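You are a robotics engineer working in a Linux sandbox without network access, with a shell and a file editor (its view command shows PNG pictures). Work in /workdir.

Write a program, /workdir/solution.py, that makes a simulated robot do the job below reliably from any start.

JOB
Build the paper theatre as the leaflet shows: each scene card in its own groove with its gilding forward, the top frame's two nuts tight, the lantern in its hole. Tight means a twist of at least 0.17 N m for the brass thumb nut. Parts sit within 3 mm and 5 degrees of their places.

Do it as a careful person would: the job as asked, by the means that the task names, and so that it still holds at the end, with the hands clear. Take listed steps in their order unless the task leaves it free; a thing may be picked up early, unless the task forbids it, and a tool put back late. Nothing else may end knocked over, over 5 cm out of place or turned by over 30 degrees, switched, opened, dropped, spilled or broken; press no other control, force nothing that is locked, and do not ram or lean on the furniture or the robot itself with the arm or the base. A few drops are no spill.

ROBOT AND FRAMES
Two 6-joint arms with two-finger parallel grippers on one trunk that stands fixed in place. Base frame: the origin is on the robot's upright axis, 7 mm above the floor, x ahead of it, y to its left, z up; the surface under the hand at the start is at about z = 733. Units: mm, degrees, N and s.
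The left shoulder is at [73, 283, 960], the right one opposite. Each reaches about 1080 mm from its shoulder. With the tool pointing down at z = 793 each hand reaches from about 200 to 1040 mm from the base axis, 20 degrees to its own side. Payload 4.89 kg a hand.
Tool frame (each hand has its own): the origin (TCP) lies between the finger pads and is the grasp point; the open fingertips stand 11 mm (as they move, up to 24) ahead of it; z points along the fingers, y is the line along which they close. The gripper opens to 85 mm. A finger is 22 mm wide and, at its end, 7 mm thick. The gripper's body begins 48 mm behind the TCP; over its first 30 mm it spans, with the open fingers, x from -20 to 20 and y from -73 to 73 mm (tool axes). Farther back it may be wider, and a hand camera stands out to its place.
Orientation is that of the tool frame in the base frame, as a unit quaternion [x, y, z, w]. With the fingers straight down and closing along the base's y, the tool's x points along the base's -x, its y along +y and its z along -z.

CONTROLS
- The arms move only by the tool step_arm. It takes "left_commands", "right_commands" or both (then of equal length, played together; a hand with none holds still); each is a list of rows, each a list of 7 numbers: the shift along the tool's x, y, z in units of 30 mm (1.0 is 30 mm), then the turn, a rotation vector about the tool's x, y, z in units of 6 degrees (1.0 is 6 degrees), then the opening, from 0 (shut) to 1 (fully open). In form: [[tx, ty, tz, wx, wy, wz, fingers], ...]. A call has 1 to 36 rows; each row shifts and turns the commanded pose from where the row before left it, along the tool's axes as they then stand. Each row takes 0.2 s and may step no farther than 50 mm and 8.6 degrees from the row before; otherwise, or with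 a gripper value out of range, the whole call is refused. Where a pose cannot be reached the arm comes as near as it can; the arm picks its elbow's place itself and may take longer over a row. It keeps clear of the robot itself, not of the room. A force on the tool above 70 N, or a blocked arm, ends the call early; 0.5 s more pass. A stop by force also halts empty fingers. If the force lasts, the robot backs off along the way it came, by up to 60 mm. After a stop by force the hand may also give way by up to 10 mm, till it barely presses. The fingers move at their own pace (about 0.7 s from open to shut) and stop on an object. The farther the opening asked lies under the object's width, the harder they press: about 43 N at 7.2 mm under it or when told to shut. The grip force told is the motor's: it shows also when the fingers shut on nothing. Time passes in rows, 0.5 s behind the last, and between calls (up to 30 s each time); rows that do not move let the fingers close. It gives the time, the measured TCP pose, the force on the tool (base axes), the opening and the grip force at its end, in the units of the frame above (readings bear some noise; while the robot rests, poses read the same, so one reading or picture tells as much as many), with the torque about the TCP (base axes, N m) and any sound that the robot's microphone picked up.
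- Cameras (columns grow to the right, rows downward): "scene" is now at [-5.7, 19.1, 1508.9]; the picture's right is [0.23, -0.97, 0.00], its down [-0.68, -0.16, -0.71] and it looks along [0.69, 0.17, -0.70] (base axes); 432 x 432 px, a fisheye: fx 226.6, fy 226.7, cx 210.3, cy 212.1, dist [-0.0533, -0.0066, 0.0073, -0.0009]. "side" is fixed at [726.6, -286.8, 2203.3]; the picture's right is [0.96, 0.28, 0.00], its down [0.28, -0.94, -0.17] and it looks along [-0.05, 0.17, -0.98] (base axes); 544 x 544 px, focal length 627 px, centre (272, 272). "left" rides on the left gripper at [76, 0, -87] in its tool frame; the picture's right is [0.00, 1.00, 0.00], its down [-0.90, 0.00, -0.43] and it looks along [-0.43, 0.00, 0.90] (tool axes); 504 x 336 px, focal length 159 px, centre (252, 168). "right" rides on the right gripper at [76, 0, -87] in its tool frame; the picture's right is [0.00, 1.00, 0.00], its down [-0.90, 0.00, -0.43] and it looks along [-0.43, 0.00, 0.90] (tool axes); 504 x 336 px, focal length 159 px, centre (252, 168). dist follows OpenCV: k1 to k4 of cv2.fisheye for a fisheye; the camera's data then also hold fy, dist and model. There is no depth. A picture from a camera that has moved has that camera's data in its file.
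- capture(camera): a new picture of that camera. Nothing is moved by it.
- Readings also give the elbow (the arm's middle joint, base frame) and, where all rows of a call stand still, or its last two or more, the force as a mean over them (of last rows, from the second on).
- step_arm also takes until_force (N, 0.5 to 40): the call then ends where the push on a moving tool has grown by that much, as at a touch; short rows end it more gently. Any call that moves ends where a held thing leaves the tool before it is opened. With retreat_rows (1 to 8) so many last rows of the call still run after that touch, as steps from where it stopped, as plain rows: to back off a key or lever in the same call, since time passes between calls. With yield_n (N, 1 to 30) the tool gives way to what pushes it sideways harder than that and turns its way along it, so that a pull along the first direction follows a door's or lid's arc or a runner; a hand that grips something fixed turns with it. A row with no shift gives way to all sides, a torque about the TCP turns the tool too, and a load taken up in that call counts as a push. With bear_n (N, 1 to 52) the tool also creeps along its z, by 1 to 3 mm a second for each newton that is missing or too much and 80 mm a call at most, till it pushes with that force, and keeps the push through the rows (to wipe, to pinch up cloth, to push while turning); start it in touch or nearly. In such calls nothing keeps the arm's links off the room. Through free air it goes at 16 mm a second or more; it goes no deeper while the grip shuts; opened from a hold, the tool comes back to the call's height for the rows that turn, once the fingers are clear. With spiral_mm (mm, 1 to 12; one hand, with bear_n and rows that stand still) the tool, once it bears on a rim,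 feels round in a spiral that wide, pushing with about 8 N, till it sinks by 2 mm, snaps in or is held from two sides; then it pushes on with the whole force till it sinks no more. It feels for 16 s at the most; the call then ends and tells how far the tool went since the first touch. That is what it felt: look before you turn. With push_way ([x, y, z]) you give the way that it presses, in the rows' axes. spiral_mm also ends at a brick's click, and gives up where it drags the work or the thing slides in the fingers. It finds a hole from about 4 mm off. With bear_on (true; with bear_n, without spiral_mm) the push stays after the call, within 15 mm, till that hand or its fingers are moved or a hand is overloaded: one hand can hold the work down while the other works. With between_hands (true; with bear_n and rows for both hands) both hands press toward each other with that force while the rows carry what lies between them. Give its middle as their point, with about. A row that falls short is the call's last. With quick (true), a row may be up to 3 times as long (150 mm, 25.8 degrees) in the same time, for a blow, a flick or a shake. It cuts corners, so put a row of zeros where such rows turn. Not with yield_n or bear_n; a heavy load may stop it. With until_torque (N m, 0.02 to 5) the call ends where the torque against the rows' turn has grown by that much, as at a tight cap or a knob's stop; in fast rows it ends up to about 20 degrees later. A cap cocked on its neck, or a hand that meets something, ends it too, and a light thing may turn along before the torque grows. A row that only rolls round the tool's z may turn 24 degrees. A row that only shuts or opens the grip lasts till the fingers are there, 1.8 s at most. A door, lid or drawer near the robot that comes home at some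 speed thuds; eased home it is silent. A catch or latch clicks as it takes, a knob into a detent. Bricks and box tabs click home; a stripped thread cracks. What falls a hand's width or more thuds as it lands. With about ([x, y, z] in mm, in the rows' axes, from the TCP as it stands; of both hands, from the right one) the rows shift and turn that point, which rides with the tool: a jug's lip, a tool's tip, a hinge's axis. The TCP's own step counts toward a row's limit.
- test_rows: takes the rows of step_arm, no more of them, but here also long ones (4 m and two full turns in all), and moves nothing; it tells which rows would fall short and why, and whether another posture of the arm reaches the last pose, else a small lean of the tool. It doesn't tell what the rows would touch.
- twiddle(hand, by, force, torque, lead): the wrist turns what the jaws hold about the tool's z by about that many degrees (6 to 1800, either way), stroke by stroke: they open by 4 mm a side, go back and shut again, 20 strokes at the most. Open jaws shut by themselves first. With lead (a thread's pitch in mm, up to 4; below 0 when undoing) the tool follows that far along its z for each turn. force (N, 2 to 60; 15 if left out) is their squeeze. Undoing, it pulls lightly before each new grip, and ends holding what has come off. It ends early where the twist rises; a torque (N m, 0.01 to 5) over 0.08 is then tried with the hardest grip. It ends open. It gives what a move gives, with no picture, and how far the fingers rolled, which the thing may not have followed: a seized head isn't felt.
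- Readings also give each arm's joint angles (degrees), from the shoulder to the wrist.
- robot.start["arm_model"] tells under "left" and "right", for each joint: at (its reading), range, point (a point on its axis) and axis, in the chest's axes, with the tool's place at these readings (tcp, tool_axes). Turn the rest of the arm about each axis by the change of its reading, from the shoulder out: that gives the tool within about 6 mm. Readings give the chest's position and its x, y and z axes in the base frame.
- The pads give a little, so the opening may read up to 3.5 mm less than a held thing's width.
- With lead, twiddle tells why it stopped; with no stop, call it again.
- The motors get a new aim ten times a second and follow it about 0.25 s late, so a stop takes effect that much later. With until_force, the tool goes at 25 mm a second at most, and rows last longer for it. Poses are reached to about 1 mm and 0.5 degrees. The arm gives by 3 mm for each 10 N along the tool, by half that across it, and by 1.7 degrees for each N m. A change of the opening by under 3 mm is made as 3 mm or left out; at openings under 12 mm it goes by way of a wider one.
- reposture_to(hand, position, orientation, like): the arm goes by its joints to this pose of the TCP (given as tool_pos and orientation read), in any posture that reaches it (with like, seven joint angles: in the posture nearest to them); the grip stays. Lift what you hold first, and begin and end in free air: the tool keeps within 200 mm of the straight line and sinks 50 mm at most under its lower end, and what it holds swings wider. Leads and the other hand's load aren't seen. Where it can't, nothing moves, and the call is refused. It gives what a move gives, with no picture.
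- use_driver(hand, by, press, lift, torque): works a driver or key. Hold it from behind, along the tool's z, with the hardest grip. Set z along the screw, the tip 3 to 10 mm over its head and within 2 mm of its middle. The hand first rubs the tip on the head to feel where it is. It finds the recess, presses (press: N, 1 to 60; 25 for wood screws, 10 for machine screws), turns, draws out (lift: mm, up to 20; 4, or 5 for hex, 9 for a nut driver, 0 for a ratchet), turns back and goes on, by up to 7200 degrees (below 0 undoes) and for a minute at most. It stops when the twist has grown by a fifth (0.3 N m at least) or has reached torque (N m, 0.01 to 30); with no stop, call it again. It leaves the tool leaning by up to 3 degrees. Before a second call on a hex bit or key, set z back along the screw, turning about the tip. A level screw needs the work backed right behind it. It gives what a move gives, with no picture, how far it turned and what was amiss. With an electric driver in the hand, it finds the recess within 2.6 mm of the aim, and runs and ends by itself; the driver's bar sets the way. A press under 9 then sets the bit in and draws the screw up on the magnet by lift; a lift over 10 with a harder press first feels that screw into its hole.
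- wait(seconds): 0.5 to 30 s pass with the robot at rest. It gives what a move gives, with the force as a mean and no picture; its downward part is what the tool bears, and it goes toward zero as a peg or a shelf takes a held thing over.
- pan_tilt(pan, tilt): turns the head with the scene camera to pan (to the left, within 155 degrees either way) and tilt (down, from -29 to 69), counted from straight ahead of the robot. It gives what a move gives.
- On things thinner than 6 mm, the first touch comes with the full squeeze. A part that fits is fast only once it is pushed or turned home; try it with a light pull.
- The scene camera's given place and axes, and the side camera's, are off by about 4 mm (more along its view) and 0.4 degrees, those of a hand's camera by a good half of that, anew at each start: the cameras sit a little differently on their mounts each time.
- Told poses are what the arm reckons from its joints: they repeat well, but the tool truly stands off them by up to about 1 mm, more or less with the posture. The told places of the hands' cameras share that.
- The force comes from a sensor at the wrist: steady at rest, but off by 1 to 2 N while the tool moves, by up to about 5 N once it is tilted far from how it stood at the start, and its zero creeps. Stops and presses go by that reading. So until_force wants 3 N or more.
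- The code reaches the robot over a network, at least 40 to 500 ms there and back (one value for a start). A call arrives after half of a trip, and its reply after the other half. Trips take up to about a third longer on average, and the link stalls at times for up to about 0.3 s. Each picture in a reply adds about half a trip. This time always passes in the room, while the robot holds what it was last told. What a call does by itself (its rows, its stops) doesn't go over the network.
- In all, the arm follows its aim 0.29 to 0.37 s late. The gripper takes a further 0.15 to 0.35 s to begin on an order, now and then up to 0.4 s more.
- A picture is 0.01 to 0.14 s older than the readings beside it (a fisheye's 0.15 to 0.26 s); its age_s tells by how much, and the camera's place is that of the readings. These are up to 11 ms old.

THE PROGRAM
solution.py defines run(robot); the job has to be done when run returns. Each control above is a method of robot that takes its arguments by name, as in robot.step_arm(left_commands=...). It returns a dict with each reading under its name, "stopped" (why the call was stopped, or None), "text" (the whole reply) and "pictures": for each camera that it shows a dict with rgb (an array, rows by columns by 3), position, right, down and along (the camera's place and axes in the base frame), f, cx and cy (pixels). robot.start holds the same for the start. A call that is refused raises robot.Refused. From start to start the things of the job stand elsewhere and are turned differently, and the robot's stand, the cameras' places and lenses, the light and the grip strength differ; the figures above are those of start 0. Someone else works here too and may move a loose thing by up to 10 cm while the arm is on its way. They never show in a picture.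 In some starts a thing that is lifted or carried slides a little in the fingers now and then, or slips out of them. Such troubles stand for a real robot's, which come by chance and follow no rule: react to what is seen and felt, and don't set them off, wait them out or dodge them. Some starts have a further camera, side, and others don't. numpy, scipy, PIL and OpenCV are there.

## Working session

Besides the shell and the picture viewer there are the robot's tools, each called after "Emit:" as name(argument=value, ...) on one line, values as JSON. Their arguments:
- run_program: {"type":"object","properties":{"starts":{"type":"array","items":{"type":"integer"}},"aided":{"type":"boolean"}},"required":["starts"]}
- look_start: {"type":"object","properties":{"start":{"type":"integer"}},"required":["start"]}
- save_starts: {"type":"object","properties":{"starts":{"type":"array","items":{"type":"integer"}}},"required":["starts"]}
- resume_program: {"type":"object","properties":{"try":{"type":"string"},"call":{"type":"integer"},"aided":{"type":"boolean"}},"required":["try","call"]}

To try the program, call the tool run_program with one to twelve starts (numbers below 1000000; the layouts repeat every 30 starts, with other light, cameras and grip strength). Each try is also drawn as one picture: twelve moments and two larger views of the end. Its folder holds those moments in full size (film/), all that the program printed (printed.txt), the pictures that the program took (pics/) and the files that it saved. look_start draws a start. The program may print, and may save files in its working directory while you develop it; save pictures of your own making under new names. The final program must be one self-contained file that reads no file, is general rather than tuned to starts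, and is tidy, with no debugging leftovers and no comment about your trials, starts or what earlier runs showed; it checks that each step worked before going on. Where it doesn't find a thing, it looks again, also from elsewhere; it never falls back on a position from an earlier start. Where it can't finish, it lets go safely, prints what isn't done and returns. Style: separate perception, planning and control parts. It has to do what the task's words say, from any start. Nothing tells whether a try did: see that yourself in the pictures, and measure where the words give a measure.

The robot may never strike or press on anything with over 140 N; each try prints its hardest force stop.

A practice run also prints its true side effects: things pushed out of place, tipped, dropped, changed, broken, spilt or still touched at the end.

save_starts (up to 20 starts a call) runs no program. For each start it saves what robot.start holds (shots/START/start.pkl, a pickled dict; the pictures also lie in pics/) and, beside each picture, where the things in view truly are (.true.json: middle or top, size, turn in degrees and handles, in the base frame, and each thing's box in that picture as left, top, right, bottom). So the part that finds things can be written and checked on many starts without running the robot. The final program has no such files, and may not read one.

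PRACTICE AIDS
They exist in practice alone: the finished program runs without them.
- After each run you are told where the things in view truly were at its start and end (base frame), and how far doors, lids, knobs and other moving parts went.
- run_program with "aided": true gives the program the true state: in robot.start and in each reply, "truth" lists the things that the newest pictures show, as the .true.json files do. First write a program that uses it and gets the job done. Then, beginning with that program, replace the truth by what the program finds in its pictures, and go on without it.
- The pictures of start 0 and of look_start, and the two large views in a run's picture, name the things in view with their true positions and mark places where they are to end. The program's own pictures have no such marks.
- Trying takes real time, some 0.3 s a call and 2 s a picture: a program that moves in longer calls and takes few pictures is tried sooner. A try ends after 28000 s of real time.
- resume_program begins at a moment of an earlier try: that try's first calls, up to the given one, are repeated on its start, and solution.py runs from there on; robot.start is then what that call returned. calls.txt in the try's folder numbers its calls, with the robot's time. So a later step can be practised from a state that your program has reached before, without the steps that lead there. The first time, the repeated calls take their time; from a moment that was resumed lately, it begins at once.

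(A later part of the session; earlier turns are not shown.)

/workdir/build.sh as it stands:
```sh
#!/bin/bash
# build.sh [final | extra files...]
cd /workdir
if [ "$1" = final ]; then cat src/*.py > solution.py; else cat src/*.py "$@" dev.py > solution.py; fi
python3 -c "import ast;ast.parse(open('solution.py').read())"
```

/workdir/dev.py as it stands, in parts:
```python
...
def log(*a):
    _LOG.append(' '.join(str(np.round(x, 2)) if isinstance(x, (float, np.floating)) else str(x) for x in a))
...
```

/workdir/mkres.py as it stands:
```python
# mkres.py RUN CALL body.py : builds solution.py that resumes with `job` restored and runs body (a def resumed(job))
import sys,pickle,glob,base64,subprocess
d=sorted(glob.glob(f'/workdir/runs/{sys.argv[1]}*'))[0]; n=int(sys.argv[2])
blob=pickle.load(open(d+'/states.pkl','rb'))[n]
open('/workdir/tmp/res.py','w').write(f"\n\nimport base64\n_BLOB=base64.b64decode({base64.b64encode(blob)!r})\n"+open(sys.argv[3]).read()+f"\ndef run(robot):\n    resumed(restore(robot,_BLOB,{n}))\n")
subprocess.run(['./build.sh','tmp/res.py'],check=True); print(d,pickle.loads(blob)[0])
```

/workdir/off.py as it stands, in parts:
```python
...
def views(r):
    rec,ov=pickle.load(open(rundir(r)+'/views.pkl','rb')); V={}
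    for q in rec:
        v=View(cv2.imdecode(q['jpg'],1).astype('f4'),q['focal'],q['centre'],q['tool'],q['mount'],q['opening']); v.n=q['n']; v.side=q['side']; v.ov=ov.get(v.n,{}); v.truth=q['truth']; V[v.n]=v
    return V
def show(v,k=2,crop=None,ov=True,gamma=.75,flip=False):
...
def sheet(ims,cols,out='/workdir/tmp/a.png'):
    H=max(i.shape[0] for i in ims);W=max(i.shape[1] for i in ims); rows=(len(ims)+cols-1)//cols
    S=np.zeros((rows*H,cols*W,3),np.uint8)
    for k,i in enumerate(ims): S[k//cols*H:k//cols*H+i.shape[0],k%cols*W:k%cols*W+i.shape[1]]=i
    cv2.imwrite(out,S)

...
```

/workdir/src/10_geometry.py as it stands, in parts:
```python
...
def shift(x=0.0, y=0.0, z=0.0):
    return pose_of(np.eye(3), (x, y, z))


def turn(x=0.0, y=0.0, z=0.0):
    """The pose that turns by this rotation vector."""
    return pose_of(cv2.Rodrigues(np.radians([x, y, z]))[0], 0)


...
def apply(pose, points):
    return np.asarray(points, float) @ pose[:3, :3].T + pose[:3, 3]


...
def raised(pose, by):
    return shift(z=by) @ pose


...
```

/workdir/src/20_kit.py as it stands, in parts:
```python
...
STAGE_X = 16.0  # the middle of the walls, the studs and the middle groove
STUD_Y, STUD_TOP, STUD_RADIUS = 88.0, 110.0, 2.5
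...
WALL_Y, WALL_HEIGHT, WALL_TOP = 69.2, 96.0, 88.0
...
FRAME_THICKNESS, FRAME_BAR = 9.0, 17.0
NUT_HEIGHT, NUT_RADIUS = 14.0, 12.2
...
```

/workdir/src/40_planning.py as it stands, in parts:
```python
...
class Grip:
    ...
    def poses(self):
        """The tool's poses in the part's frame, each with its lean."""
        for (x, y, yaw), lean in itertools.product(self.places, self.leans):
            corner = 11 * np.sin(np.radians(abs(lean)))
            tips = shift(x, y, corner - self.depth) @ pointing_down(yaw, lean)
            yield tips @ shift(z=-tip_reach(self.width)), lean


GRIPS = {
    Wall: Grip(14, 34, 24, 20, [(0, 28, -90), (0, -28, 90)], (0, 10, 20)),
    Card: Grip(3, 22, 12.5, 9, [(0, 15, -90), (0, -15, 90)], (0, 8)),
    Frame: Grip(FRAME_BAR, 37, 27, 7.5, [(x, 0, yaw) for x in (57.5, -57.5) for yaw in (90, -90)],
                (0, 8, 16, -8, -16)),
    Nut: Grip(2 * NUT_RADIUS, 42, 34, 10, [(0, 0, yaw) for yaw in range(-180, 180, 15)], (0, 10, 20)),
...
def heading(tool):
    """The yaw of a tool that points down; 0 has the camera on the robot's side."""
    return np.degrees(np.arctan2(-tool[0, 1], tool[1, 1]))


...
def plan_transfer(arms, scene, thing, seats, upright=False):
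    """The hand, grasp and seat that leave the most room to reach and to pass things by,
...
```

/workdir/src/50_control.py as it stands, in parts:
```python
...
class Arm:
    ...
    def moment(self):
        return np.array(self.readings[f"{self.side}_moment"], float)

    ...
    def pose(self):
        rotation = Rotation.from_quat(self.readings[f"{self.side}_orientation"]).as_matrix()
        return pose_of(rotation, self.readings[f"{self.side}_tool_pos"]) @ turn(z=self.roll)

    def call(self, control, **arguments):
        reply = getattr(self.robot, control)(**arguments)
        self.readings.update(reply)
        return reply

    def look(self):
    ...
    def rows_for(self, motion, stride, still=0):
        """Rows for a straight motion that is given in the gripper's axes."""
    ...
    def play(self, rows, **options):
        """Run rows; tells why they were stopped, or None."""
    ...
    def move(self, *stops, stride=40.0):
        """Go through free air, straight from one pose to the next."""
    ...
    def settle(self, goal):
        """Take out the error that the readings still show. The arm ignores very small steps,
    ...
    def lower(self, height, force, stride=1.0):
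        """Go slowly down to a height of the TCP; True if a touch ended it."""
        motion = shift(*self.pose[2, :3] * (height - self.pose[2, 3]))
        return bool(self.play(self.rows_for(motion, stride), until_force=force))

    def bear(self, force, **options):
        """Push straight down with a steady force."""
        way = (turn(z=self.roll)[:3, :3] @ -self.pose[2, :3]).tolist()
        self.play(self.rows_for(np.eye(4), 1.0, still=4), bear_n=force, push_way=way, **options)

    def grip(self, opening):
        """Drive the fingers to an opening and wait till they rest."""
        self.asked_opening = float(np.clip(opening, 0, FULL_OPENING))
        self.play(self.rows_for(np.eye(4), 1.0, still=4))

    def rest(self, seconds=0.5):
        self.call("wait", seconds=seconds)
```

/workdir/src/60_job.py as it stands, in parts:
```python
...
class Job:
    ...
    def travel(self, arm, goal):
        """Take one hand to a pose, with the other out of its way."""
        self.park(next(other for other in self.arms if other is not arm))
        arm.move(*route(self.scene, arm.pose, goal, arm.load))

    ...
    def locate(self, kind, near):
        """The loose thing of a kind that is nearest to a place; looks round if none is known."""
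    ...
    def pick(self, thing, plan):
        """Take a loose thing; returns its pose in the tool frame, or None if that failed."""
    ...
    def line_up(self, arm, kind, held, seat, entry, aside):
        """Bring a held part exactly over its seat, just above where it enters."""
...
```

```bash
cd /workdir && grep -E 'STATE|above seat|SEATED|blocked|cpu' runs/012_start1/log.txt | tr '\n' ';' | cut -c1-1800; cat > exp/nut1.py <<'E'
def resumed(job):
    scene = job.scene
    side = 1
    top = WALL_TOP + FRAME_THICKNESS + NUT_HEIGHT
    def seats(grasp):
        return [shift(STAGE_X, side * STUD_Y, top) @ turn(z=yaw - heading(grasp)) for yaw in (0, 45, -45, 90, -90)]
    thing = job.locate('nut', apply(scene.plinth, (16, 88, 0)))
    plan = plan_transfer(job.arms, scene, thing, seats, upright=True)
    arm = plan.arm
    log('PLAN', arm.side, heading(thing.pose @ plan.grasp), heading(plan.seat @ plan.grasp))
    held = job.pick(thing, plan)
    held, goal = job.line_up(arm, 'nut', held, plan.seat, 13, (0, -25 * side, 0))
    h = goal[2, 3]; log('seat height', h)
    arm.settle(raised(goal, 17))
    arm.lower(h + 3, 4); log('above', arm.pose[2, 3] - h); arm.look()
    arm.bear(5); log('above', arm.pose[2, 3] - h); arm.look()
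    for k in range(3):
        r = arm.call('twiddle', hand=arm.side, by=720, lead=0.8, torque=0.2)
        log('above', arm.pose[2, 3] - h, heading(arm.pose)); arm.look()
E
N=$(grep "STATE.*fit_nut" runs/012_start1/log.txt | awk '{print $2}'); echo; echo $N; python3 mkres.py 012 $N exp/nut1.py
```

```text
STATE 19 ('fit_wall', 1);above seat 0.24;SEATED wall [ 0.01  0.01 -0.1   0.02  0.16  0.22];STATE 48 ('fit_wall', -1);above seat 0.13;SEATED wall [ 0.12  0.25 -0.14  0.1  -0.06  0.36];STATE 78 ('fit_card', 'sky');above seat 0.25;SEATED sky [ 0.15 -0.06  0.86  0.   -0.32 -0.02];STATE 110 ('fit_card', 'hill');above seat 0.75;SEATED hill [ 0.01 -0.51  1.45 -0.03 -0.26 -0.1 ];STATE 141 ('fit_card', 'town');above seat -0.35;SEATED town [-0.02  0.04  1.15  0.   -0.15 -0.14];STATE 172 ('fit_card', 'forest');above seat -0.1;SEATED forest [ 0.34 -0.46  0.89 -0.02 -0.5   0.08];STATE 203 ('fit_card', 'fence');above seat 2.11;SEATED fence [-0.24 -0.51  1.13 -0.12 -0.12 -0.01];STATE 234 ('fit_card', 'curtain');above seat 2.14;SEATED curtain [ 0.4  -0.41  0.33 -0.08 -0.78  0.08];STATE 270 ('fit_card', 'arch');above seat 2.45;SEATED arch [-0.14 -0.33  1.19 -0.04 -0.54  0.02];STATE 309 ('fit_frame',);above seat 0.28;SEATED frame [ 0.36 -0.56  0.46 -0.05  0.03 -0.01];STATE 341 ('fit_nut', 1);STATE 341 ('fit_lantern',);above seat 1.45;SEATED lantern [ 0.26 -0.11  0.53  0.08 -0.26  0.  ];cpu 17.06;

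341
/workdir/runs/012_start1 ('fit_lantern',)
```

Emit:
resume_program(try="012_start1", call=341, aided=true)

```text
start 1: the program ran to its end; ended at 916 s after 34 calls; force stops 0; side effects: none; picture: runs/013_start1/film.png
truly, at the start (base frame, mm): grooved wall middle [729.0, 329.0, 784.0], turned -176.0 degrees; grooved wall middle [722.0, -142.0, 784.0], turned -176.0 degrees; sky scene card middle [673.0, -146.0, 779.0], turned -86.0 degrees; hill scene card middle [641.0, 323.0, 779.0], turned -86.0 degrees; town scene card middle [561.0, 318.0, 779.0], turned -86.0 degrees; forest scene card middle [634.0, -148.0, 779.0], turned -86.0 degrees; fence scene card middle [680.0, 326.0, 779.0], turned -86.0 degrees; curtain scene card middle [595.0, -151.0, 779.0], turned -86.0 degrees; arch scene card middle [600.0, 320.0, 779.0], turned -86.0 degrees; top frame middle [829.0, -150.0, 736.0], turned -86.0 degrees; toy street lantern middle [673.0, -266.0, 770.0], turned -86.0 degrees; brass thumb nut middle [616.0, 447.0, 738.0], turned -164.0 degrees; brass thumb nut middle [530.0, 419.0, 738.0], turned 72.0 degrees; theatre plinth middle [707.0, 92.0, 795.0], turned -86.0 degrees
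truly, at the end (base frame, mm): grooved wall middle [719.0, 162.0, 789.0], turned -86.0 degrees; grooved wall middle [729.0, 24.0, 789.0], turned 94.0 degrees; sky scene card middle [772.0, 96.0, 792.0], turned -86.0 degrees; hill scene card middle [756.0, 95.0, 792.0], turned -86.0 degrees; town scene card middle [740.0, 94.0, 792.0], turned -86.0 degrees; forest scene card middle [724.0, 92.0, 792.0], turned -86.0 degrees; fence scene card middle [708.0, 91.0, 792.0], turned -86.0 degrees; curtain scene card middle [693.0, 90.0, 792.0], turned -86.0 degrees; arch scene card middle [676.0, 89.0, 792.0], turned -86.0 degrees; top frame middle [723.0, 94.0, 842.0], turned 94.0 degrees; toy street lantern middle [673.0, -266.0, 770.0], turned -86.0 degrees; brass thumb nut middle [718.0, 181.0, 853.0], turned -163.0 degrees; brass thumb nut middle [530.0, 419.0, 738.0], turned 72.0 degrees; theatre plinth middle [708.0, 92.0, 795.0], turned -86.0 degrees; leaflet middle [1012.0, 212.0, 864.0], turned -103.0 degrees
```

```bash
cd /workdir && cut -c1-520 runs/013_start1/log.txt | tail -42; python3 -c "
from off import *
V=views('013_start1')
print(list(V))
sheet([show(V[n],3,(170,100,340,250)) for n in V],4)
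for n in V:
    t=V[n].truth
    print(n,V[n].tool[:3,3],[(x['centre'],x['yaw'],x['tilt'],x['foot_top_z'],{k:v for k,v in x.items() if k not in('centre','yaw','tilt','foot_top_z','name','size','box')}) for x in (t['things'] if isinstance(t,dict) else t) if 'nut' in x['name']][:1])
"
```

```text
PLAN left 4.04 -0.0
#342 t=705.2 left step_arm n=5  p=[ 429.   519.3 1047.6] w=42.0 F=[-1.6  0.2 -1.2] M=[-0.02 -0.22 -0.01]  
#343 t=710.1 right step_arm n=20  p=[ 428.2 -519.3 1045.8] w=27.1 F=[ 0.6  0.5 -0.3] M=[-0.06  0.06  0.  ]  
#344 t=713.8 left step_arm n=14  p=[616.4 447.  803.7] w=42.0 F=[-1.3 -0.7  0. ] M=[ 0.1  -0.17  0.03]  
   fit Nut views=[345] x=[-0.19  0.19  0.33  0.   -0.   -0.  ] sd=[0.37 0.2  0.66 0.1  0.1  0.1 ] sup=1.00 n=49
#346 t=715.4 left step_arm n=2  p=[616.4 447.2 777.8] w=42.0 F=[-1.3 -0.1 -1.1] M=[ 0.03 -0.18  0.02]  
#347 t=717.1 left step_arm n=4  p=[616.2 447.2 777.4] w=42.0 F=[-0.7  0.3  0. ] M=[-0.01 -0.09  0.01]  
#348 t=718.8 left step_arm n=4  p=[616.2 447.1 777.5] w=42.0 F=[-1.5  0.3  0.5] M=[-0.01 -0.18  0.01]  
#349 t=720.5 left step_arm n=4  p=[616.2 447.2 777.5] w=42.0 F=[-2.  -0.4  0.1] M=[ 0.07 -0.28  0.01]  
#350 t=722.2 left step_arm n=4  p=[616.3 447.3 777.6] w=42.0 F=[-1.2  0.  -0.3] M=[ 0.04 -0.15  0.  ]  
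#351 t=723.9 left step_arm n=4  p=[616.3 447.3 776.9] w=42.0 F=[-1.5  0.5  0. ] M=[-0.05 -0.2   0.01]  
#352 t=725.6 left step_arm n=4  p=[616.1 447.2 778.2] w=42.0 F=[-1.8 -0.3 -0.3] M=[ 0.07 -0.26  0.02]  
#353 t=728.1 left step_arm n=8 {'until_force': 5} p=[616.5 447.2 758.2] w=42.0 F=[-0.8  0.  -0.3] M=[ 0.04 -0.11  0.03]  
#354 t=730.6 left step_arm n=5  p=[616.5 447.1 758.4] w=24.5 F=[-1.2 -0.3 -0.4] M=[ 0.06 -0.2   0.03]  
#355 t=732.7 left step_arm n=6  p=[616.4 447.  788.3] w=24.5 F=[-1.2 -0.4 -1. ] M=[ 0.08 -0.16  0.01]  
#356 t=736.4 left step_arm n=14  p=[719.1 155.8 897.4] w=24.5 F=[-1.9  0.  -1.3] M=[ 0.03 -0.26  0.01]  
   fit Nut views=[357] x=[ 0.74 -0.03 -1.13 -0.01 -0.37 -0.  ] sd=[0.82 0.17 1.11 0.3  1.15 0.3 ] sup=0.90 n=35
   fit Group views=[357] x=[ 0.33 -0.31  1.18  0.01  0.01 -0.11] sd=[0.08 0.11 0.13 0.05 0.04 0.07] sup=0.79 n=468
#358 t=738.7 left step_arm n=5  p=[718.7 181.5 895.4] w=24.5 F=[-0.8  0.   0.1] M=[ 0.03 -0.11  0.01]  
   fit Group views=[359] x=[-0.16  0.02  0.03 -0.01  0.01 -0.03] sd=[0.08 0.13 0.13 0.04 0.04 0.06] sup=0.79 n=507
seat height 872.19
#360 t=740.8 left step_arm n=4  p=[719.  180.5 889. ] w=24.5 F=[-1.5  0.3 -0.4] M=[ 0.   -0.19  0.02]  
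#361 t=742.5 left step_arm n=4  p=[719.3 181.6 889.2] w=24.5 F=[-2.  -0.3 -0.7] M=[ 0.07 -0.28  0.  ]  
#362 t=744.2 left step_arm n=4  p=[719.2 180.6 889.8] w=24.5 F=[-2.   0.3 -0.7] M=[-0.01 -0.29  0.01]  
#363 t=745.9 left step_arm n=4  p=[718.2 181.5 888.4] w=24.5 F=[-1.7 -0.3 -0.8] M=[ 0.06 -0.21  0.01]  
#364 t=747.6 left step_arm n=4  p=[719.6 180.7 889.4] w=24.5 F=[-0.6  0.3 -0.4] M=[-0.04 -0.07  0.  ]  
#365 t=749.3 left step_arm n=4  p=[718.6 180.7 889.1] w=24.5 F=[-0.9 -0.2 -1.1] M=[ 0.05 -0.1   0.01]  
#366 t=751.5 left step_arm n=14 {'until_force': 4} p=[718.5 180.9 885.5] w=24.5 F=[-1.8  0.9 -1.4] M=[-0.03 -0.17  0.01] stopped in row 7 (left hand): TOUCH 
above 13.31
#368 t=753.8 left step_arm n=5 {'bear_n': 5, 'push_way': [-0.00614933293845264, 0.0037700433635030183, 0.999973985900358]} p=[718.9 181.3 879.3] w=24.5 F=[-3.7  1.1  5.8] M=[-0.01 -0.16  0.01]  
above 7.11
#370 t=806.0 left twiddle n=0 {'hand': 'left', 'by': 720, 'lead': 0.8, 'torque': 0.2} p=[718.2 180.9 878. ] w=37.7 F=[-1.2  0.3 -1. ] M=[ 0.   -0.16  0.01]  fingers rolled: 720.0 | strokes: 6
above 5.81 4.08
#372 t=861.1 left twiddle n=0 {'hand': 'left', 'by': 720, 'lead': 0.8, 'torque': 0.2} p=[719.1 180.8 877. ] w=37.7 F=[-1.9 -0.2 -0.5] M=[ 0.06 -0.26  0.  ]  fingers rolled: 720.0 | strokes: 6
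above 4.81 4.08
#374 t=915.9 left twiddle n=0 {'hand': 'left', 'by': 720, 'lead': 0.8, 'torque': 0.2} p=[717.8 180.7 875.5] w=37.7 F=[-1.9 -0.2 -0.7] M=[ 0.06 -0.26  0.02]  fingers rolled: 720.0 | strokes: 6
above 3.31 3.85
cpu 0.77
[345, 357, 359, 367, 369, 371, 373, 375]
345 [616.4 447.  803.7] [([616.0, 447.0, 738.0], -164.0, 0, [731.0, 745.0], {})]
357 [719.1 155.8 897.4] [([719.0, 156.0, 877.0], -164.0, 0, [870.0, 884.0], {})]
359 [718.7 181.5 895.4] [([718.0, 181.0, 875.0], -164.0, 0, [868.0, 882.0], {})]
367 [718.5 180.9 885.5] [([718.0, 181.0, 865.0], -164.0, 0, [858.0, 872.0], {})]
369 [718.9 181.3 879.3] [([718.0, 181.0, 859.0], -164.0, 0, [852.0, 866.0], {})]
371 [718.2 180.9 878. ] [([718.0, 181.0, 857.0], -164.0, 0, [850.0, 864.0], {})]
373 [719.1 180.8 877. ] [([718.0, 181.0, 855.0], -163.0, 0, [848.0, 862.0], {})]
375 [717.8 180.7 875.5] [([718.0, 181.0, 853.0], -163.0, 0, [846.0, 860.0], {})]
```

View /workdir/tmp/a.png

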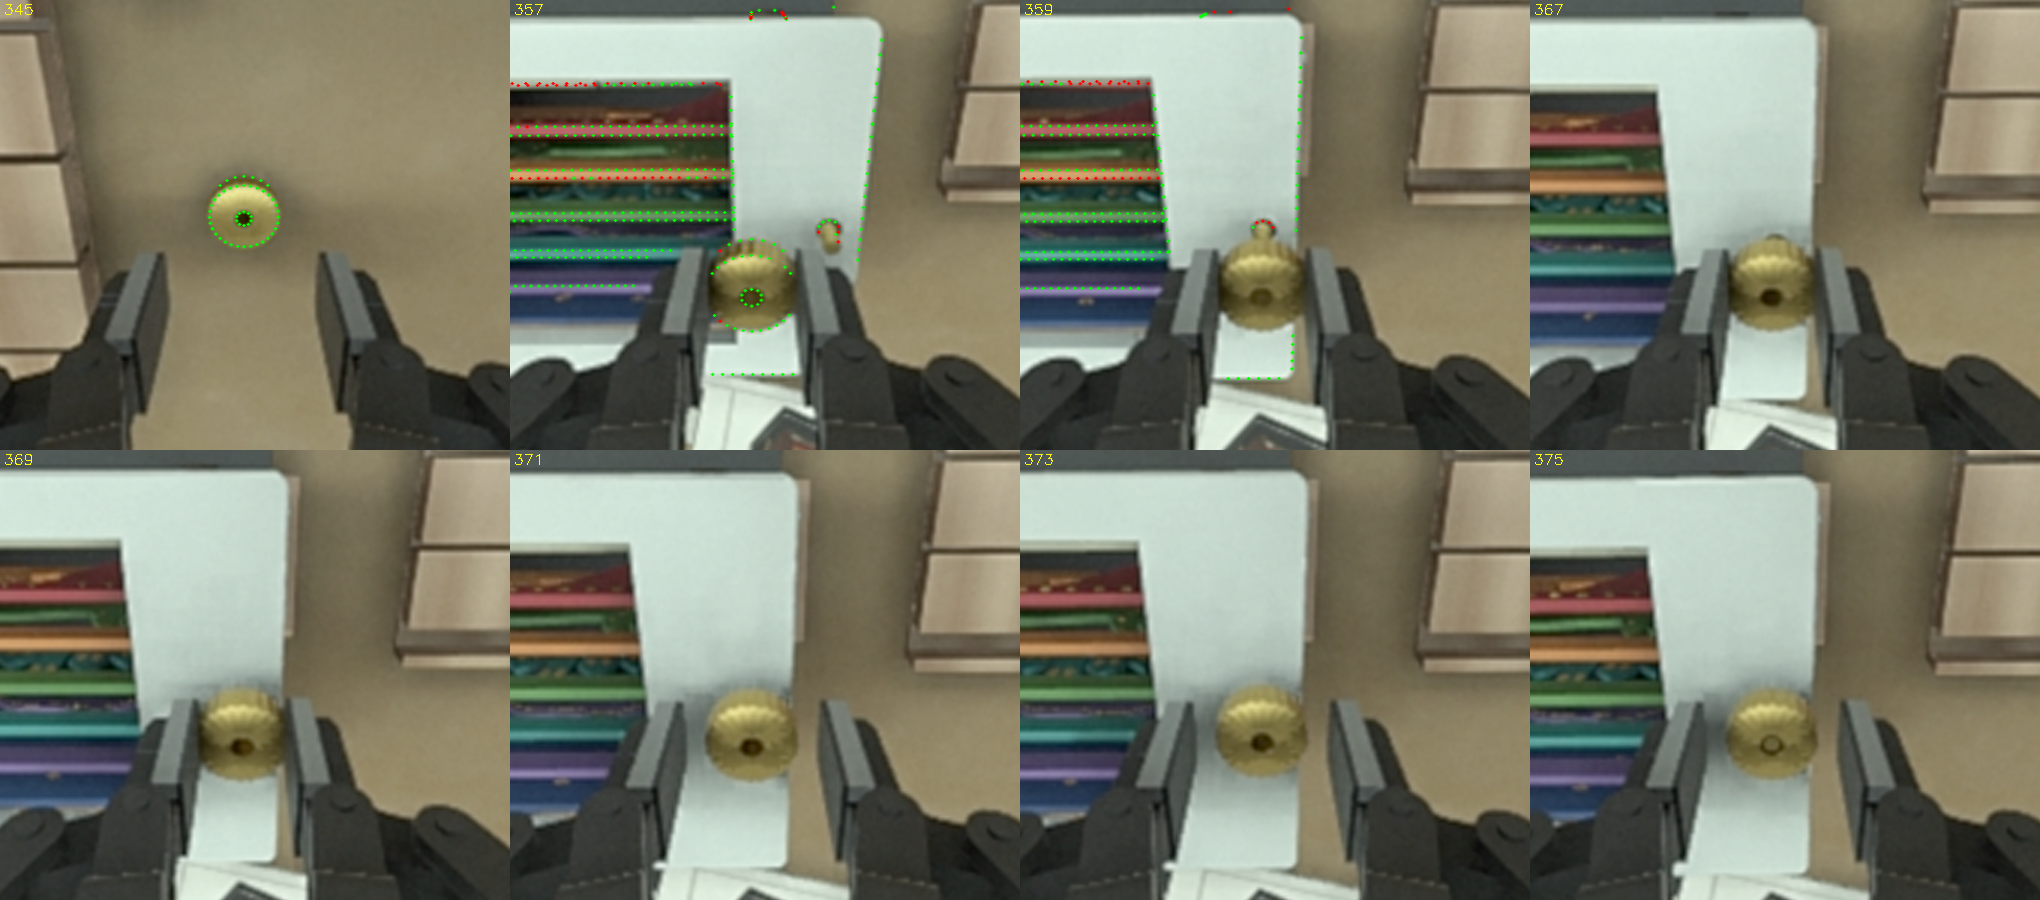

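```bash
cd /workdir && python3 - <<'E'
s=open('exp/nut1.py').read()
s=s[:s.index('    for k in range(3):')]+'''    for k in range(3):
        r = arm.call('twiddle', hand=arm.side, by=1800, lead=1.0, torque=0.25)
        log('above', arm.pose[2, 3] - h, heading(arm.pose), list(r.keys()), r['text']); arm.look()
    arm.rest(); arm.grip(0); arm.rest()
    for k in range(6):
        arm.play(arm.rows_for(turn(z=1.0), 1.0, still=3)); log('twist', heading(arm.pose), arm.moment)
        if abs(arm.moment[2]) > .3: break
    arm.grip(40); arm.look()
'''
open('exp/nut2.py','w').write(s)
E
python3 mkres.py 012 341 exp/nut2.py
```

```text
/workdir/runs/012_start1 ('fit_lantern',)
```

Emit:
resume_program(try="012_start1", call=341, aided=true)

```text
start 1: the program ran to its end; ended at 941 s after 45 calls; force stops 0; side effects: none; picture: runs/014_start1/film.png
truly, at the start (base frame, mm): grooved wall middle [729.0, 329.0, 784.0], turned -176.0 degrees; grooved wall middle [722.0, -142.0, 784.0], turned -176.0 degrees; sky scene card middle [673.0, -146.0, 779.0], turned -86.0 degrees; hill scene card middle [641.0, 323.0, 779.0], turned -86.0 degrees; town scene card middle [561.0, 318.0, 779.0], turned -86.0 degrees; forest scene card middle [634.0, -148.0, 779.0], turned -86.0 degrees; fence scene card middle [680.0, 326.0, 779.0], turned -86.0 degrees; curtain scene card middle [595.0, -151.0, 779.0], turned -86.0 degrees; arch scene card middle [600.0, 320.0, 779.0], turned -86.0 degrees; top frame middle [829.0, -150.0, 736.0], turned -86.0 degrees; toy street lantern middle [673.0, -266.0, 770.0], turned -86.0 degrees; brass thumb nut middle [616.0, 447.0, 738.0], turned -164.0 degrees; brass thumb nut middle [530.0, 419.0, 738.0], turned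 72.0 degrees; theatre plinth middle [707.0, 92.0, 795.0], turned -86.0 degrees
truly, at the end (base frame, mm): grooved wall middle [719.0, 163.0, 789.0], turned -86.0 degrees; grooved wall middle [729.0, 25.0, 789.0], turned 94.0 degrees; sky scene card middle [771.0, 97.0, 792.0], turned -86.0 degrees; hill scene card middle [755.0, 96.0, 792.0], turned -86.0 degrees; town scene card middle [739.0, 95.0, 792.0], turned -86.0 degrees; forest scene card middle [724.0, 93.0, 792.0], turned -86.0 degrees; fence scene card middle [708.0, 92.0, 792.0], turned -86.0 degrees; curtain scene card middle [692.0, 91.0, 792.0], turned -86.0 degrees; arch scene card middle [676.0, 90.0, 792.0], turned -86.0 degrees; top frame middle [723.0, 95.0, 847.0], turned 94.0 degrees; toy street lantern middle [673.0, -266.0, 770.0], turned -86.0 degrees; brass thumb nut middle [717.0, 182.0, 853.0], turned 75.0 degrees; brass thumb nut middle [530.0, 419.0, 738.0], turned 72.0 degrees; theatre plinth middle [708.0, 93.0, 795.0], turned -86.0 degrees; leaflet middle [1012.0, 212.0, 864.0], turned -103.0 degrees
```

```bash
cd /workdir && awk '/bear_n/,0' runs/014_start1/log.txt | grep -vE '^(left_|right_|chest|head|time_s)' | cut -c1-620; python3 -c "
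from off import *
V=views('014_start1')
for n in V:
    t=V[n].truth
    print(n,V[n].tool[:3,3],[(x['centre'],x['yaw'],x['tilt'],x['foot_top_z']) for x in (t['things'] if isinstance(t,dict) else t) if 'nut' in x['name']][:1])
print(t.keys() if isinstance(t,dict) else '')
"
```

```text
#368 t=755.2 left step_arm n=5 {'bear_n': 5, 'push_way': [-0.006071764493986271, 0.0017771018031179327, 0.9999799875923071]} p=[718.7 181.7 880.7] w=24.5 F=[-2.4  0.5  3.4] M=[-0.01 -0.15  0.01]  
above 7.29
#370 t=821.8 left twiddle n=0 {'hand': 'left', 'by': 1800, 'lead': 1.0, 'torque': 0.25} p=[718.2 182.1 878.5] w=37.7 F=[-2.  -0.6 -1. ] M=[ 0.12 -0.27  0.  ]  fingers rolled: 1060.0 | strokes: 7
above 5.09 -155.57 ['stopped', 'text', 'time_s', 'left_tool_pos', 'left_orientation', 'left_wrist_force', 'left_mean force', 'left_moment', 'left_grip_width', 'left_gripper_force', 'left_joint angles', 'left_elbow', 'right_tool_pos', 'right_orientation', 'right_wrist_force', 'right_mean force', 'right_moment', 'right_grip_width', 'right_gripper_force', 'right_joint angles', 'right_elbow', 'chest position', 'chest axes', 'head pan, tilt', 'fingers rolled', 'strokes', 'truth', 'pictures'] time_s: 821.8
fingers rolled: 1060.0
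strokes: 7
#372 t=886.0 left twiddle n=0 {'hand': 'left', 'by': 1800, 'lead': 1.0, 'torque': 0.25} p=[717.6 182.8 876.9] w=37.7 F=[-2.3 -0.3 -1. ] M=[ 0.05 -0.32  0.03]  fingers rolled: 900.0 | strokes: 6
above 3.49 -155.24 ['stopped', 'text', 'time_s', 'left_tool_pos', 'left_orientation', 'left_wrist_force', 'left_mean force', 'left_moment', 'left_grip_width', 'left_gripper_force', 'left_joint angles', 'left_elbow', 'right_tool_pos', 'right_orientation', 'right_wrist_force', 'right_mean force', 'right_moment', 'right_grip_width', 'right_gripper_force', 'right_joint angles', 'right_elbow', 'chest position', 'chest axes', 'head pan, tilt', 'fingers rolled', 'strokes', 'truth', 'pictures'] time_s: 886.0
fingers rolled: 900.0
strokes: 6
#374 t=922.8 left twiddle n=0 {'hand': 'left', 'by': 1800, 'lead': 1.0, 'torque': 0.25} p=[717.  182.3 876.1] w=36.7 F=[-1.8 -0.6 -1. ] M=[ 0.11 -0.24  0.03] the twist at the wrist rose to the torque asked for fingers rolled: 304.0 | strokes: 4
above 2.69 -51.59 ['stopped', 'text', 'time_s', 'left_tool_pos', 'left_orientation', 'left_wrist_force', 'left_mean force', 'left_moment', 'left_grip_width', 'left_gripper_force', 'left_joint angles', 'left_elbow', 'right_tool_pos', 'right_orientation', 'right_wrist_force', 'right_mean force', 'right_moment', 'right_grip_width', 'right_gripper_force', 'right_joint angles', 'right_elbow', 'chest position', 'chest axes', 'head pan, tilt', 'fingers rolled', 'strokes', 'truth', 'pictures'] time_s: 922.8
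fingers rolled: 304.0
strokes: 4
stopped: the twist at the wrist rose to the torque asked for
#376 t=924.4 left wait n=0 {'seconds': 0.5} p=[717.  182.3 876.2] w=36.7 F=[-2.1 -0.5 -0.8] M=[ 0.1  -0.28  0.02]  
#377 t=926.9 left step_arm n=5  p=[717.  182.3 876.2] w=24.7 F=[-2.  -0.3 -0.7] M=[ 0.08 -0.26  0.02]  
#378 t=928.2 left wait n=0 {'seconds': 0.5} p=[717.  182.3 876.2] w=24.7 F=[-1.9 -0.6 -0.8] M=[ 0.11 -0.26  0.02]  
#379 t=929.9 left step_arm n=4  p=[717.  182.3 876.2] w=24.7 F=[-1.9  0.1 -1.4] M=[ 0.01 -0.25  0.09]  
twist -52.41 [ 0.01 -0.25  0.09]
#380 t=931.5 left step_arm n=4  p=[717.  182.3 876.2] w=24.7 F=[-1.3  0.  -1. ] M=[ 0.03 -0.18  0.08]  
twist -53.38 [ 0.03 -0.18  0.08]
#381 t=933.2 left step_arm n=4  p=[717.  182.3 876.2] w=24.7 F=[-1.7 -0.2 -0.9] M=[ 0.06 -0.23  0.04]  
twist -54.31 [ 0.06 -0.23  0.04]
#382 t=934.9 left step_arm n=4  p=[717.  182.3 876.2] w=24.7 F=[-1.2  0.2 -1.4] M=[-0.01 -0.16  0.06]  
twist -55.18 [-0.01 -0.16  0.06]
#383 t=936.6 left step_arm n=4  p=[717.  182.3 876.2] w=24.7 F=[-1.5 -0.4 -1.1] M=[ 0.07 -0.19  0.06]  
twist -56.1 [ 0.07 -0.19  0.06]
#384 t=938.3 left step_arm n=4  p=[717.  182.3 876.2] w=24.7 F=[-2.2 -0.3 -0.4] M=[ 0.04 -0.28  0.05]  
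twist -57.18 [ 0.04 -0.28  0.05]
#385 t=940.6 left step_arm n=5  p=[717.1 182.3 876.2] w=39.6 F=[-2.  -0.1 -0.5] M=[ 0.03 -0.27  0.01]  
cpu 0.83
345 [616.  447.8 803.9] [([616.0, 447.0, 738.0], -164.0, 0, [731.0, 745.0])]
357 [719.3 156.5 898.2] [([718.0, 156.0, 877.0], -164.0, 0, [870.0, 884.0])]
359 [718.8 181.7 896.9] [([718.0, 181.0, 876.0], -164.0, 0, [869.0, 883.0])]
367 [718.7 181.7 880.7] [([718.0, 182.0, 859.0], -164.0, 0, [852.0, 866.0])]
369 [718.7 181.7 880.7] [([718.0, 182.0, 859.0], -164.0, 0, [852.0, 866.0])]
371 [718.2 182.1 878.5] [([718.0, 182.0, 856.0], -143.0, 0, [849.0, 863.0])]
373 [717.6 182.8 876.9] [([717.0, 182.0, 854.0], 38.0, 0, [847.0, 861.0])]
375 [717.  182.3 876.1] [([717.0, 182.0, 853.0], 81.0, 0, [846.0, 860.0])]
386 [717.1 182.3 876.2] [([717.0, 182.0, 853.0], 75.0, 0, [846.0, 860.0])]
```

```bash
cd /workdir && cat > exp/nut3.py <<'E'
def resumed(job):
    scene = job.scene
    top = WALL_TOP + FRAME_THICKNESS + NUT_HEIGHT
    mem = {}
    def probe(arm):
        arm.rest(); arm.grip(0); arm.rest()
        for T in (0.1, 0.17, 0.22, 0.26):
            a = heading(arm.pose)
            arm.play(arm.rows_for(turn(z=0.5), 1.0) * 30, until_torque=T); log('twist', T, a - heading(arm.pose), arm.moment)
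        arm.grip(40); arm.look()
    for side in (1, -1):
        def seats(grasp):
            return [shift(STAGE_X, side * STUD_Y, top) @ turn(z=yaw - heading(grasp)) for yaw in (0, 45, -45, 90, -90)]
        thing = job.locate('nut', apply(scene.plinth, (16, 88, 0)))
        plan = plan_transfer(job.arms, scene, thing, seats, upright=True)
        arm = plan.arm
        log('PLAN', arm.side, heading(thing.pose @ plan.grasp), heading(plan.seat @ plan.grasp))
        held = job.pick(thing, plan)
        held, goal = job.line_up(arm, 'nut', held, plan.seat, 13, (0, -25 * side, 0))
        mem[side] = arm, goal
        h = goal[2, 3]; log('seat height', h)
        arm.settle(raised(goal, 17))
        arm.lower(h + 3, 4); log('above', arm.pose[2, 3] - h)
        arm.bear(5); log('above', arm.pose[2, 3] - h); arm.look()
        for by in ((720, 720, 360) if side == 1 else (720,) * 4):
            r = arm.call('twiddle', hand=arm.side, by=by, lead=1.0, torque=0.25)
            log('above', arm.pose[2, 3] - h, heading(arm.pose)); arm.look()
            if r['stopped']: break
        arm.asked_opening = 38; arm.load = []
        arm.move(raised(arm.pose, 30)); arm.move(raised(goal, 30))
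    for side in (1, -1, 1):
        arm, goal = mem[side]
        job.travel(arm, raised(goal, 30)); arm.look(); arm.settle(raised(goal, 1))
        r = arm.call('twiddle', hand=arm.side, by=720, lead=1.0, torque=0.25)
        log('above', arm.pose[2, 3] - goal[2, 3], heading(arm.pose)); arm.look()
        arm.asked_opening = 38
        if side == -1 or len(mem) > 2: probe(arm); mem[0] = 0
        arm.move(raised(arm.pose, 30)); arm.move(raised(goal, 30))
E
python3 mkres.py 012 341 exp/nut3.py; cat > tr.py <<'E'
# tr.py RUN word... : truth of things along a run
import sys
from off import *
V=views(sys.argv[1]); last={}
for n,v in V.items():
    t=v.truth
    if not t: continue
    out=[]
    for x in (t['things'] if isinstance(t,dict) else t):
        if any(w in x['name'] for w in sys.argv[2:]):
            d=(x['name'].split()[-1],[int(c) for c in x['centre']],x['yaw'],x['tilt'])
            if str(d) not in last: last[str(d)]=1; out.append(d)
    if out: print(n,*out)
E
```

```text
/workdir/runs/012_start1 ('fit_lantern',)
```

Emit:
resume_program(try="012_start1", call=341, aided=true)

```text
start 1: the program ran to its end; ended at 1272 s after 125 calls; force stops 0; side effects: none; picture: runs/015_start1/film.png
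truly, at the start (base frame, mm): grooved wall middle [729.0, 329.0, 784.0], turned -176.0 degrees; grooved wall middle [722.0, -142.0, 784.0], turned -176.0 degrees; sky scene card middle [673.0, -146.0, 779.0], turned -86.0 degrees; hill scene card middle [641.0, 323.0, 779.0], turned -86.0 degrees; town scene card middle [561.0, 318.0, 779.0], turned -86.0 degrees; forest scene card middle [634.0, -148.0, 779.0], turned -86.0 degrees; fence scene card middle [680.0, 326.0, 779.0], turned -86.0 degrees; curtain scene card middle [595.0, -151.0, 779.0], turned -86.0 degrees; arch scene card middle [600.0, 320.0, 779.0], turned -86.0 degrees; top frame middle [829.0, -150.0, 736.0], turned -86.0 degrees; toy street lantern middle [673.0, -266.0, 770.0], turned -86.0 degrees; brass thumb nut middle [616.0, 447.0, 738.0], turned -164.0 degrees; brass thumb nut middle [530.0, 419.0, 738.0], turned 72.0 degrees; theatre plinth middle [707.0, 92.0, 795.0], turned -86.0 degrees
truly, at the end (base frame, mm): grooved wall middle [719.0, 162.0, 789.0], turned -86.0 degrees; grooved wall middle [729.0, 24.0, 789.0], turned 94.0 degrees; sky scene card middle [772.0, 96.0, 792.0], turned -86.0 degrees; hill scene card middle [756.0, 95.0, 792.0], turned -86.0 degrees; town scene card middle [740.0, 94.0, 792.0], turned -86.0 degrees; forest scene card middle [724.0, 92.0, 792.0], turned -86.0 degrees; fence scene card middle [708.0, 91.0, 792.0], turned -86.0 degrees; curtain scene card middle [693.0, 90.0, 792.0], turned -86.0 degrees; arch scene card middle [677.0, 89.0, 792.0], turned -86.0 degrees; top frame middle [724.0, 94.0, 841.0], turned 94.0 degrees; toy street lantern middle [673.0, -266.0, 770.0], turned -86.0 degrees; brass thumb nut middle [718.0, 181.0, 853.0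], turned 143.0 degrees; brass thumb nut middle [730.0, 6.0, 853.0], turned 86.0 degrees; theatre plinth middle [708.0, 92.0, 795.0], turned -86.0 degrees; leaflet middle [1012.0, 212.0, 864.0], turned -103.0 degrees
```

```bash
cd /workdir && R=$(ls runs | tail -1); echo $R; grep -E 'PLAN|above|twi|Error|Trouble' runs/$R/log.txt | sed -E "s/\{'hand.*'by'/by/; s/F=\[[^]]*\]//" | cut -c1-220; python3 tr.py $R nut frame
```

```text
015_start1
PLAN left 4.04 -0.0
above 13.71
above 7.41
#369 t=806.4 left twiddle n=0 by: 720, 'lead': 1.0, 'torque': 0.25} p=[718.3 180.9 879.5] w=37.7  M=[ 0.01 -0.34  0.02]  fingers rolled: 720.0 | strokes: 6
above 6.51 4.42
#371 t=860.6 left twiddle n=0 by: 720, 'lead': 1.0, 'torque': 0.25} p=[718.1 181.7 878.7] w=37.7  M=[-0.03 -0.19  0.04]  fingers rolled: 720.0 | strokes: 6
above 5.71 4.43
#373 t=890.9 left twiddle n=0 by: 360, 'lead': 1.0, 'torque': 0.25} p=[718.2 182.1 878.3] w=37.7  M=[-0.02 -0.34  0.03]  fingers rolled: 360.0 | strokes: 4
above 5.31 4.32
PLAN left -40.96 -0.0
above 12.9
above 6.8
#403 t=986.2 left twiddle n=0 by: 720, 'lead': 1.0, 'torque': 0.25} p=[730.2   6.8 879.6] w=37.7  M=[ 0.08 -0.24  0.01]  fingers rolled: 720.0 | strokes: 5
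above 6.1 -175.81
#405 t=1038.8 left twiddle n=0 by: 720, 'lead': 1.0, 'torque': 0.25} p=[730.3   6.4 878.5] w=37.2  M=[ 0.05 -0.08  0.01]  fingers rolled: 720.0 | strokes: 5
above 5.0 -176.15
#407 t=1092.0 left twiddle n=0 by: 720, 'lead': 1.0, 'torque': 0.25} p=[730.8   6.7 878. ] w=37.2  M=[ 0.07 -0.29  0.01]  fingers rolled: 720.0 | strokes: 5
above 4.5 -175.92
#409 t=1116.0 left twiddle n=0 by: 720, 'lead': 1.0, 'torque': 0.25} p=[730.    6.3 878.5] w=36.5  M=[ 0.04 -0.22  0.  ] the twist at the wrist rose to the torque asked for fingers rolled: 36.0 | strokes: 2
above 5.0 25.13
#421 t=1183.7 left twiddle n=0 by: 720, 'lead': 1.0, 'torque': 0.25} p=[718.3 181.9 872.2] w=37.2  M=[ 0.11 -0.32  0.01] the twist at the wrist rose to the torque asked for fingers rolled: 341.0 | strokes: 6
above -0.79 22.68
#433 t=1213.4 left twiddle n=0 by: 720, 'lead': 1.0, 'torque': 0.25} p=[731.6   6.2 874.3] w=37.7  M=[ 0.   -0.22  0.03] the twist at the wrist rose to the torque asked for fingers rolled: 0.0 | strokes: 2
above 0.8 2.58
twist 0.1 0.11 [-0.02 -0.27 -0.03]
twist 0.17 0.11 [-0.16 -0.17  0.02]
twist 0.22 0.23 [-0.02 -0.25 -0.06]
twist 0.26 0.46 [ 0.02 -0.26 -0.13]
#454 t=1255.6 left twiddle n=0 by: 720, 'lead': 1.0, 'torque': 0.25} p=[719.5 181.2 874.3] w=37.7  M=[ 0.08 -0.22  0.02] the twist at the wrist rose to the torque asked for fingers rolled: 0.0 | strokes: 2
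above 1.31 -4.64
twist 0.1 0.23 [ 0.3  -0.26 -0.11]
twist 0.17 0.34 [ 0.34 -0.25 -0.1 ]
twist 0.22 0.46 [ 0.25 -0.3  -0.01]
twist 0.26 0.46 [ 0.38 -0.32 -0.05]
345 ('frame', [723, 94, 842], 94.0, 0) ('nut', [616, 447, 738], -164.0, 0) ('nut', [530, 419, 738], 72.0, 0)
357 ('nut', [719, 156, 878], -164.0, 0)
359 ('nut', [718, 181, 874], -164.0, 0)
368 ('frame', [724, 94, 842], 94.0, 0) ('nut', [718, 181, 859], -164.0, 0)
370 ('nut', [718, 181, 857], -163.0, 0)
372 ('nut', [718, 181, 855], -163.0, 0)
374 ('nut', [717, 181, 854], -162.0, 0)
391 ('nut', [728, 31, 878], 117.0, 0)
393 ('nut', [731, 6, 875], 117.0, 1)
402 ('nut', [717, 182, 854], -162.0, 0) ('nut', [730, 6, 859], 118.0, 0)
404 ('frame', [723, 95, 842], 94.0, 0) ('nut', [730, 7, 857], 119.0, 0)
406 ('nut', [730, 6, 855], 119.0, 0)
408 ('nut', [730, 6, 853], 120.0, 0)
410 ('nut', [730, 6, 853], 86.0, 0)
422 ('frame', [724, 95, 841], 94.0, 0) ('nut', [718, 182, 853], 146.0, 0)
455 ('frame', [724, 94, 841], 94.0, 0) ('nut', [718, 181, 853], 143.0, 0)
```

```bash
cd /workdir && tail -3 runs/015_start1/calls.txt; cat > exp/nut4.py <<'E'
def resumed(job):
    scene = job.scene; arm = job.arms[1]; arm.asked_opening = 38
    log(arm.kinematics.limits.tolist(), arm.kinematics.axes[-1], arm.kinematics.tool[:3, 2])
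    grasp = next(GRIPS[Nut].poses())[0]
    for side, yaw in ((1, 0), (-1, -41)):
        goal = scene.plinth @ shift(16, 88 * side, 111) @ turn(z=yaw - heading(grasp)) @ grasp
        job.travel(arm, raised(goal, 30)); arm.settle(raised(goal, 1))
        for T in (0.2, 0.25, 0.3, 0.3, 0.4, 0.5, 0.7):
            r = arm.call('twiddle', hand=arm.side, by=90, lead=1.0, torque=T)
            log('twi', heading(arm.pose), r['left_joint angles']); arm.look()
        arm.move(raised(arm.pose, 30)); arm.move(raised(goal, 30))
E
python3 mkres.py 012 341 exp/nut4.py
```

```text
464 1269.2 s capture
465 1270.6 s step_arm
466 1272.1 s step_arm
/workdir/runs/012_start1 ('fit_lantern',)
```

Emit:
resume_program(try="015_start1", call=466, aided=true)

```text
start 1: the program ran to its end; ended at 1518 s after 46 calls; force stops 0; side effects: none; picture: runs/016_start1/film.png
truly, at the start (base frame, mm): grooved wall middle [729.0, 329.0, 784.0], turned -176.0 degrees; grooved wall middle [722.0, -142.0, 784.0], turned -176.0 degrees; sky scene card middle [673.0, -146.0, 779.0], turned -86.0 degrees; hill scene card middle [641.0, 323.0, 779.0], turned -86.0 degrees; town scene card middle [561.0, 318.0, 779.0], turned -86.0 degrees; forest scene card middle [634.0, -148.0, 779.0], turned -86.0 degrees; fence scene card middle [680.0, 326.0, 779.0], turned -86.0 degrees; curtain scene card middle [595.0, -151.0, 779.0], turned -86.0 degrees; arch scene card middle [600.0, 320.0, 779.0], turned -86.0 degrees; top frame middle [829.0, -150.0, 736.0], turned -86.0 degrees; toy street lantern middle [673.0, -266.0, 770.0], turned -86.0 degrees; brass thumb nut middle [616.0, 447.0, 738.0], turned -164.0 degrees; brass thumb nut middle [530.0, 419.0, 738.0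], turned 72.0 degrees; theatre plinth middle [707.0, 92.0, 795.0], turned -86.0 degrees
truly, at the end (base frame, mm): grooved wall middle [719.0, 162.0, 789.0], turned -86.0 degrees; grooved wall middle [728.0, 24.0, 789.0], turned 94.0 degrees; sky scene card middle [771.0, 95.0, 792.0], turned -86.0 degrees; hill scene card middle [756.0, 94.0, 792.0], turned -86.0 degrees; town scene card middle [740.0, 94.0, 792.0], turned -86.0 degrees; forest scene card middle [724.0, 92.0, 792.0], turned -86.0 degrees; fence scene card middle [708.0, 91.0, 792.0], turned -86.0 degrees; curtain scene card middle [692.0, 90.0, 792.0], turned -86.0 degrees; arch scene card middle [676.0, 89.0, 792.0], turned -86.0 degrees; top frame middle [723.0, 94.0, 841.0], turned 94.0 degrees; toy street lantern middle [673.0, -266.0, 770.0], turned -86.0 degrees; brass thumb nut middle [718.0, 181.0, 853.0], turned 124.0 degrees; brass thumb nut middle [729.0, 5.0, 853.0], turned 84.0 degrees; theatre plinth middle [708.0, 92.0, 795.0], turned -86.0 degrees; leaflet middle [1012.0, 212.0, 864.0], turned -103.0 degrees
```

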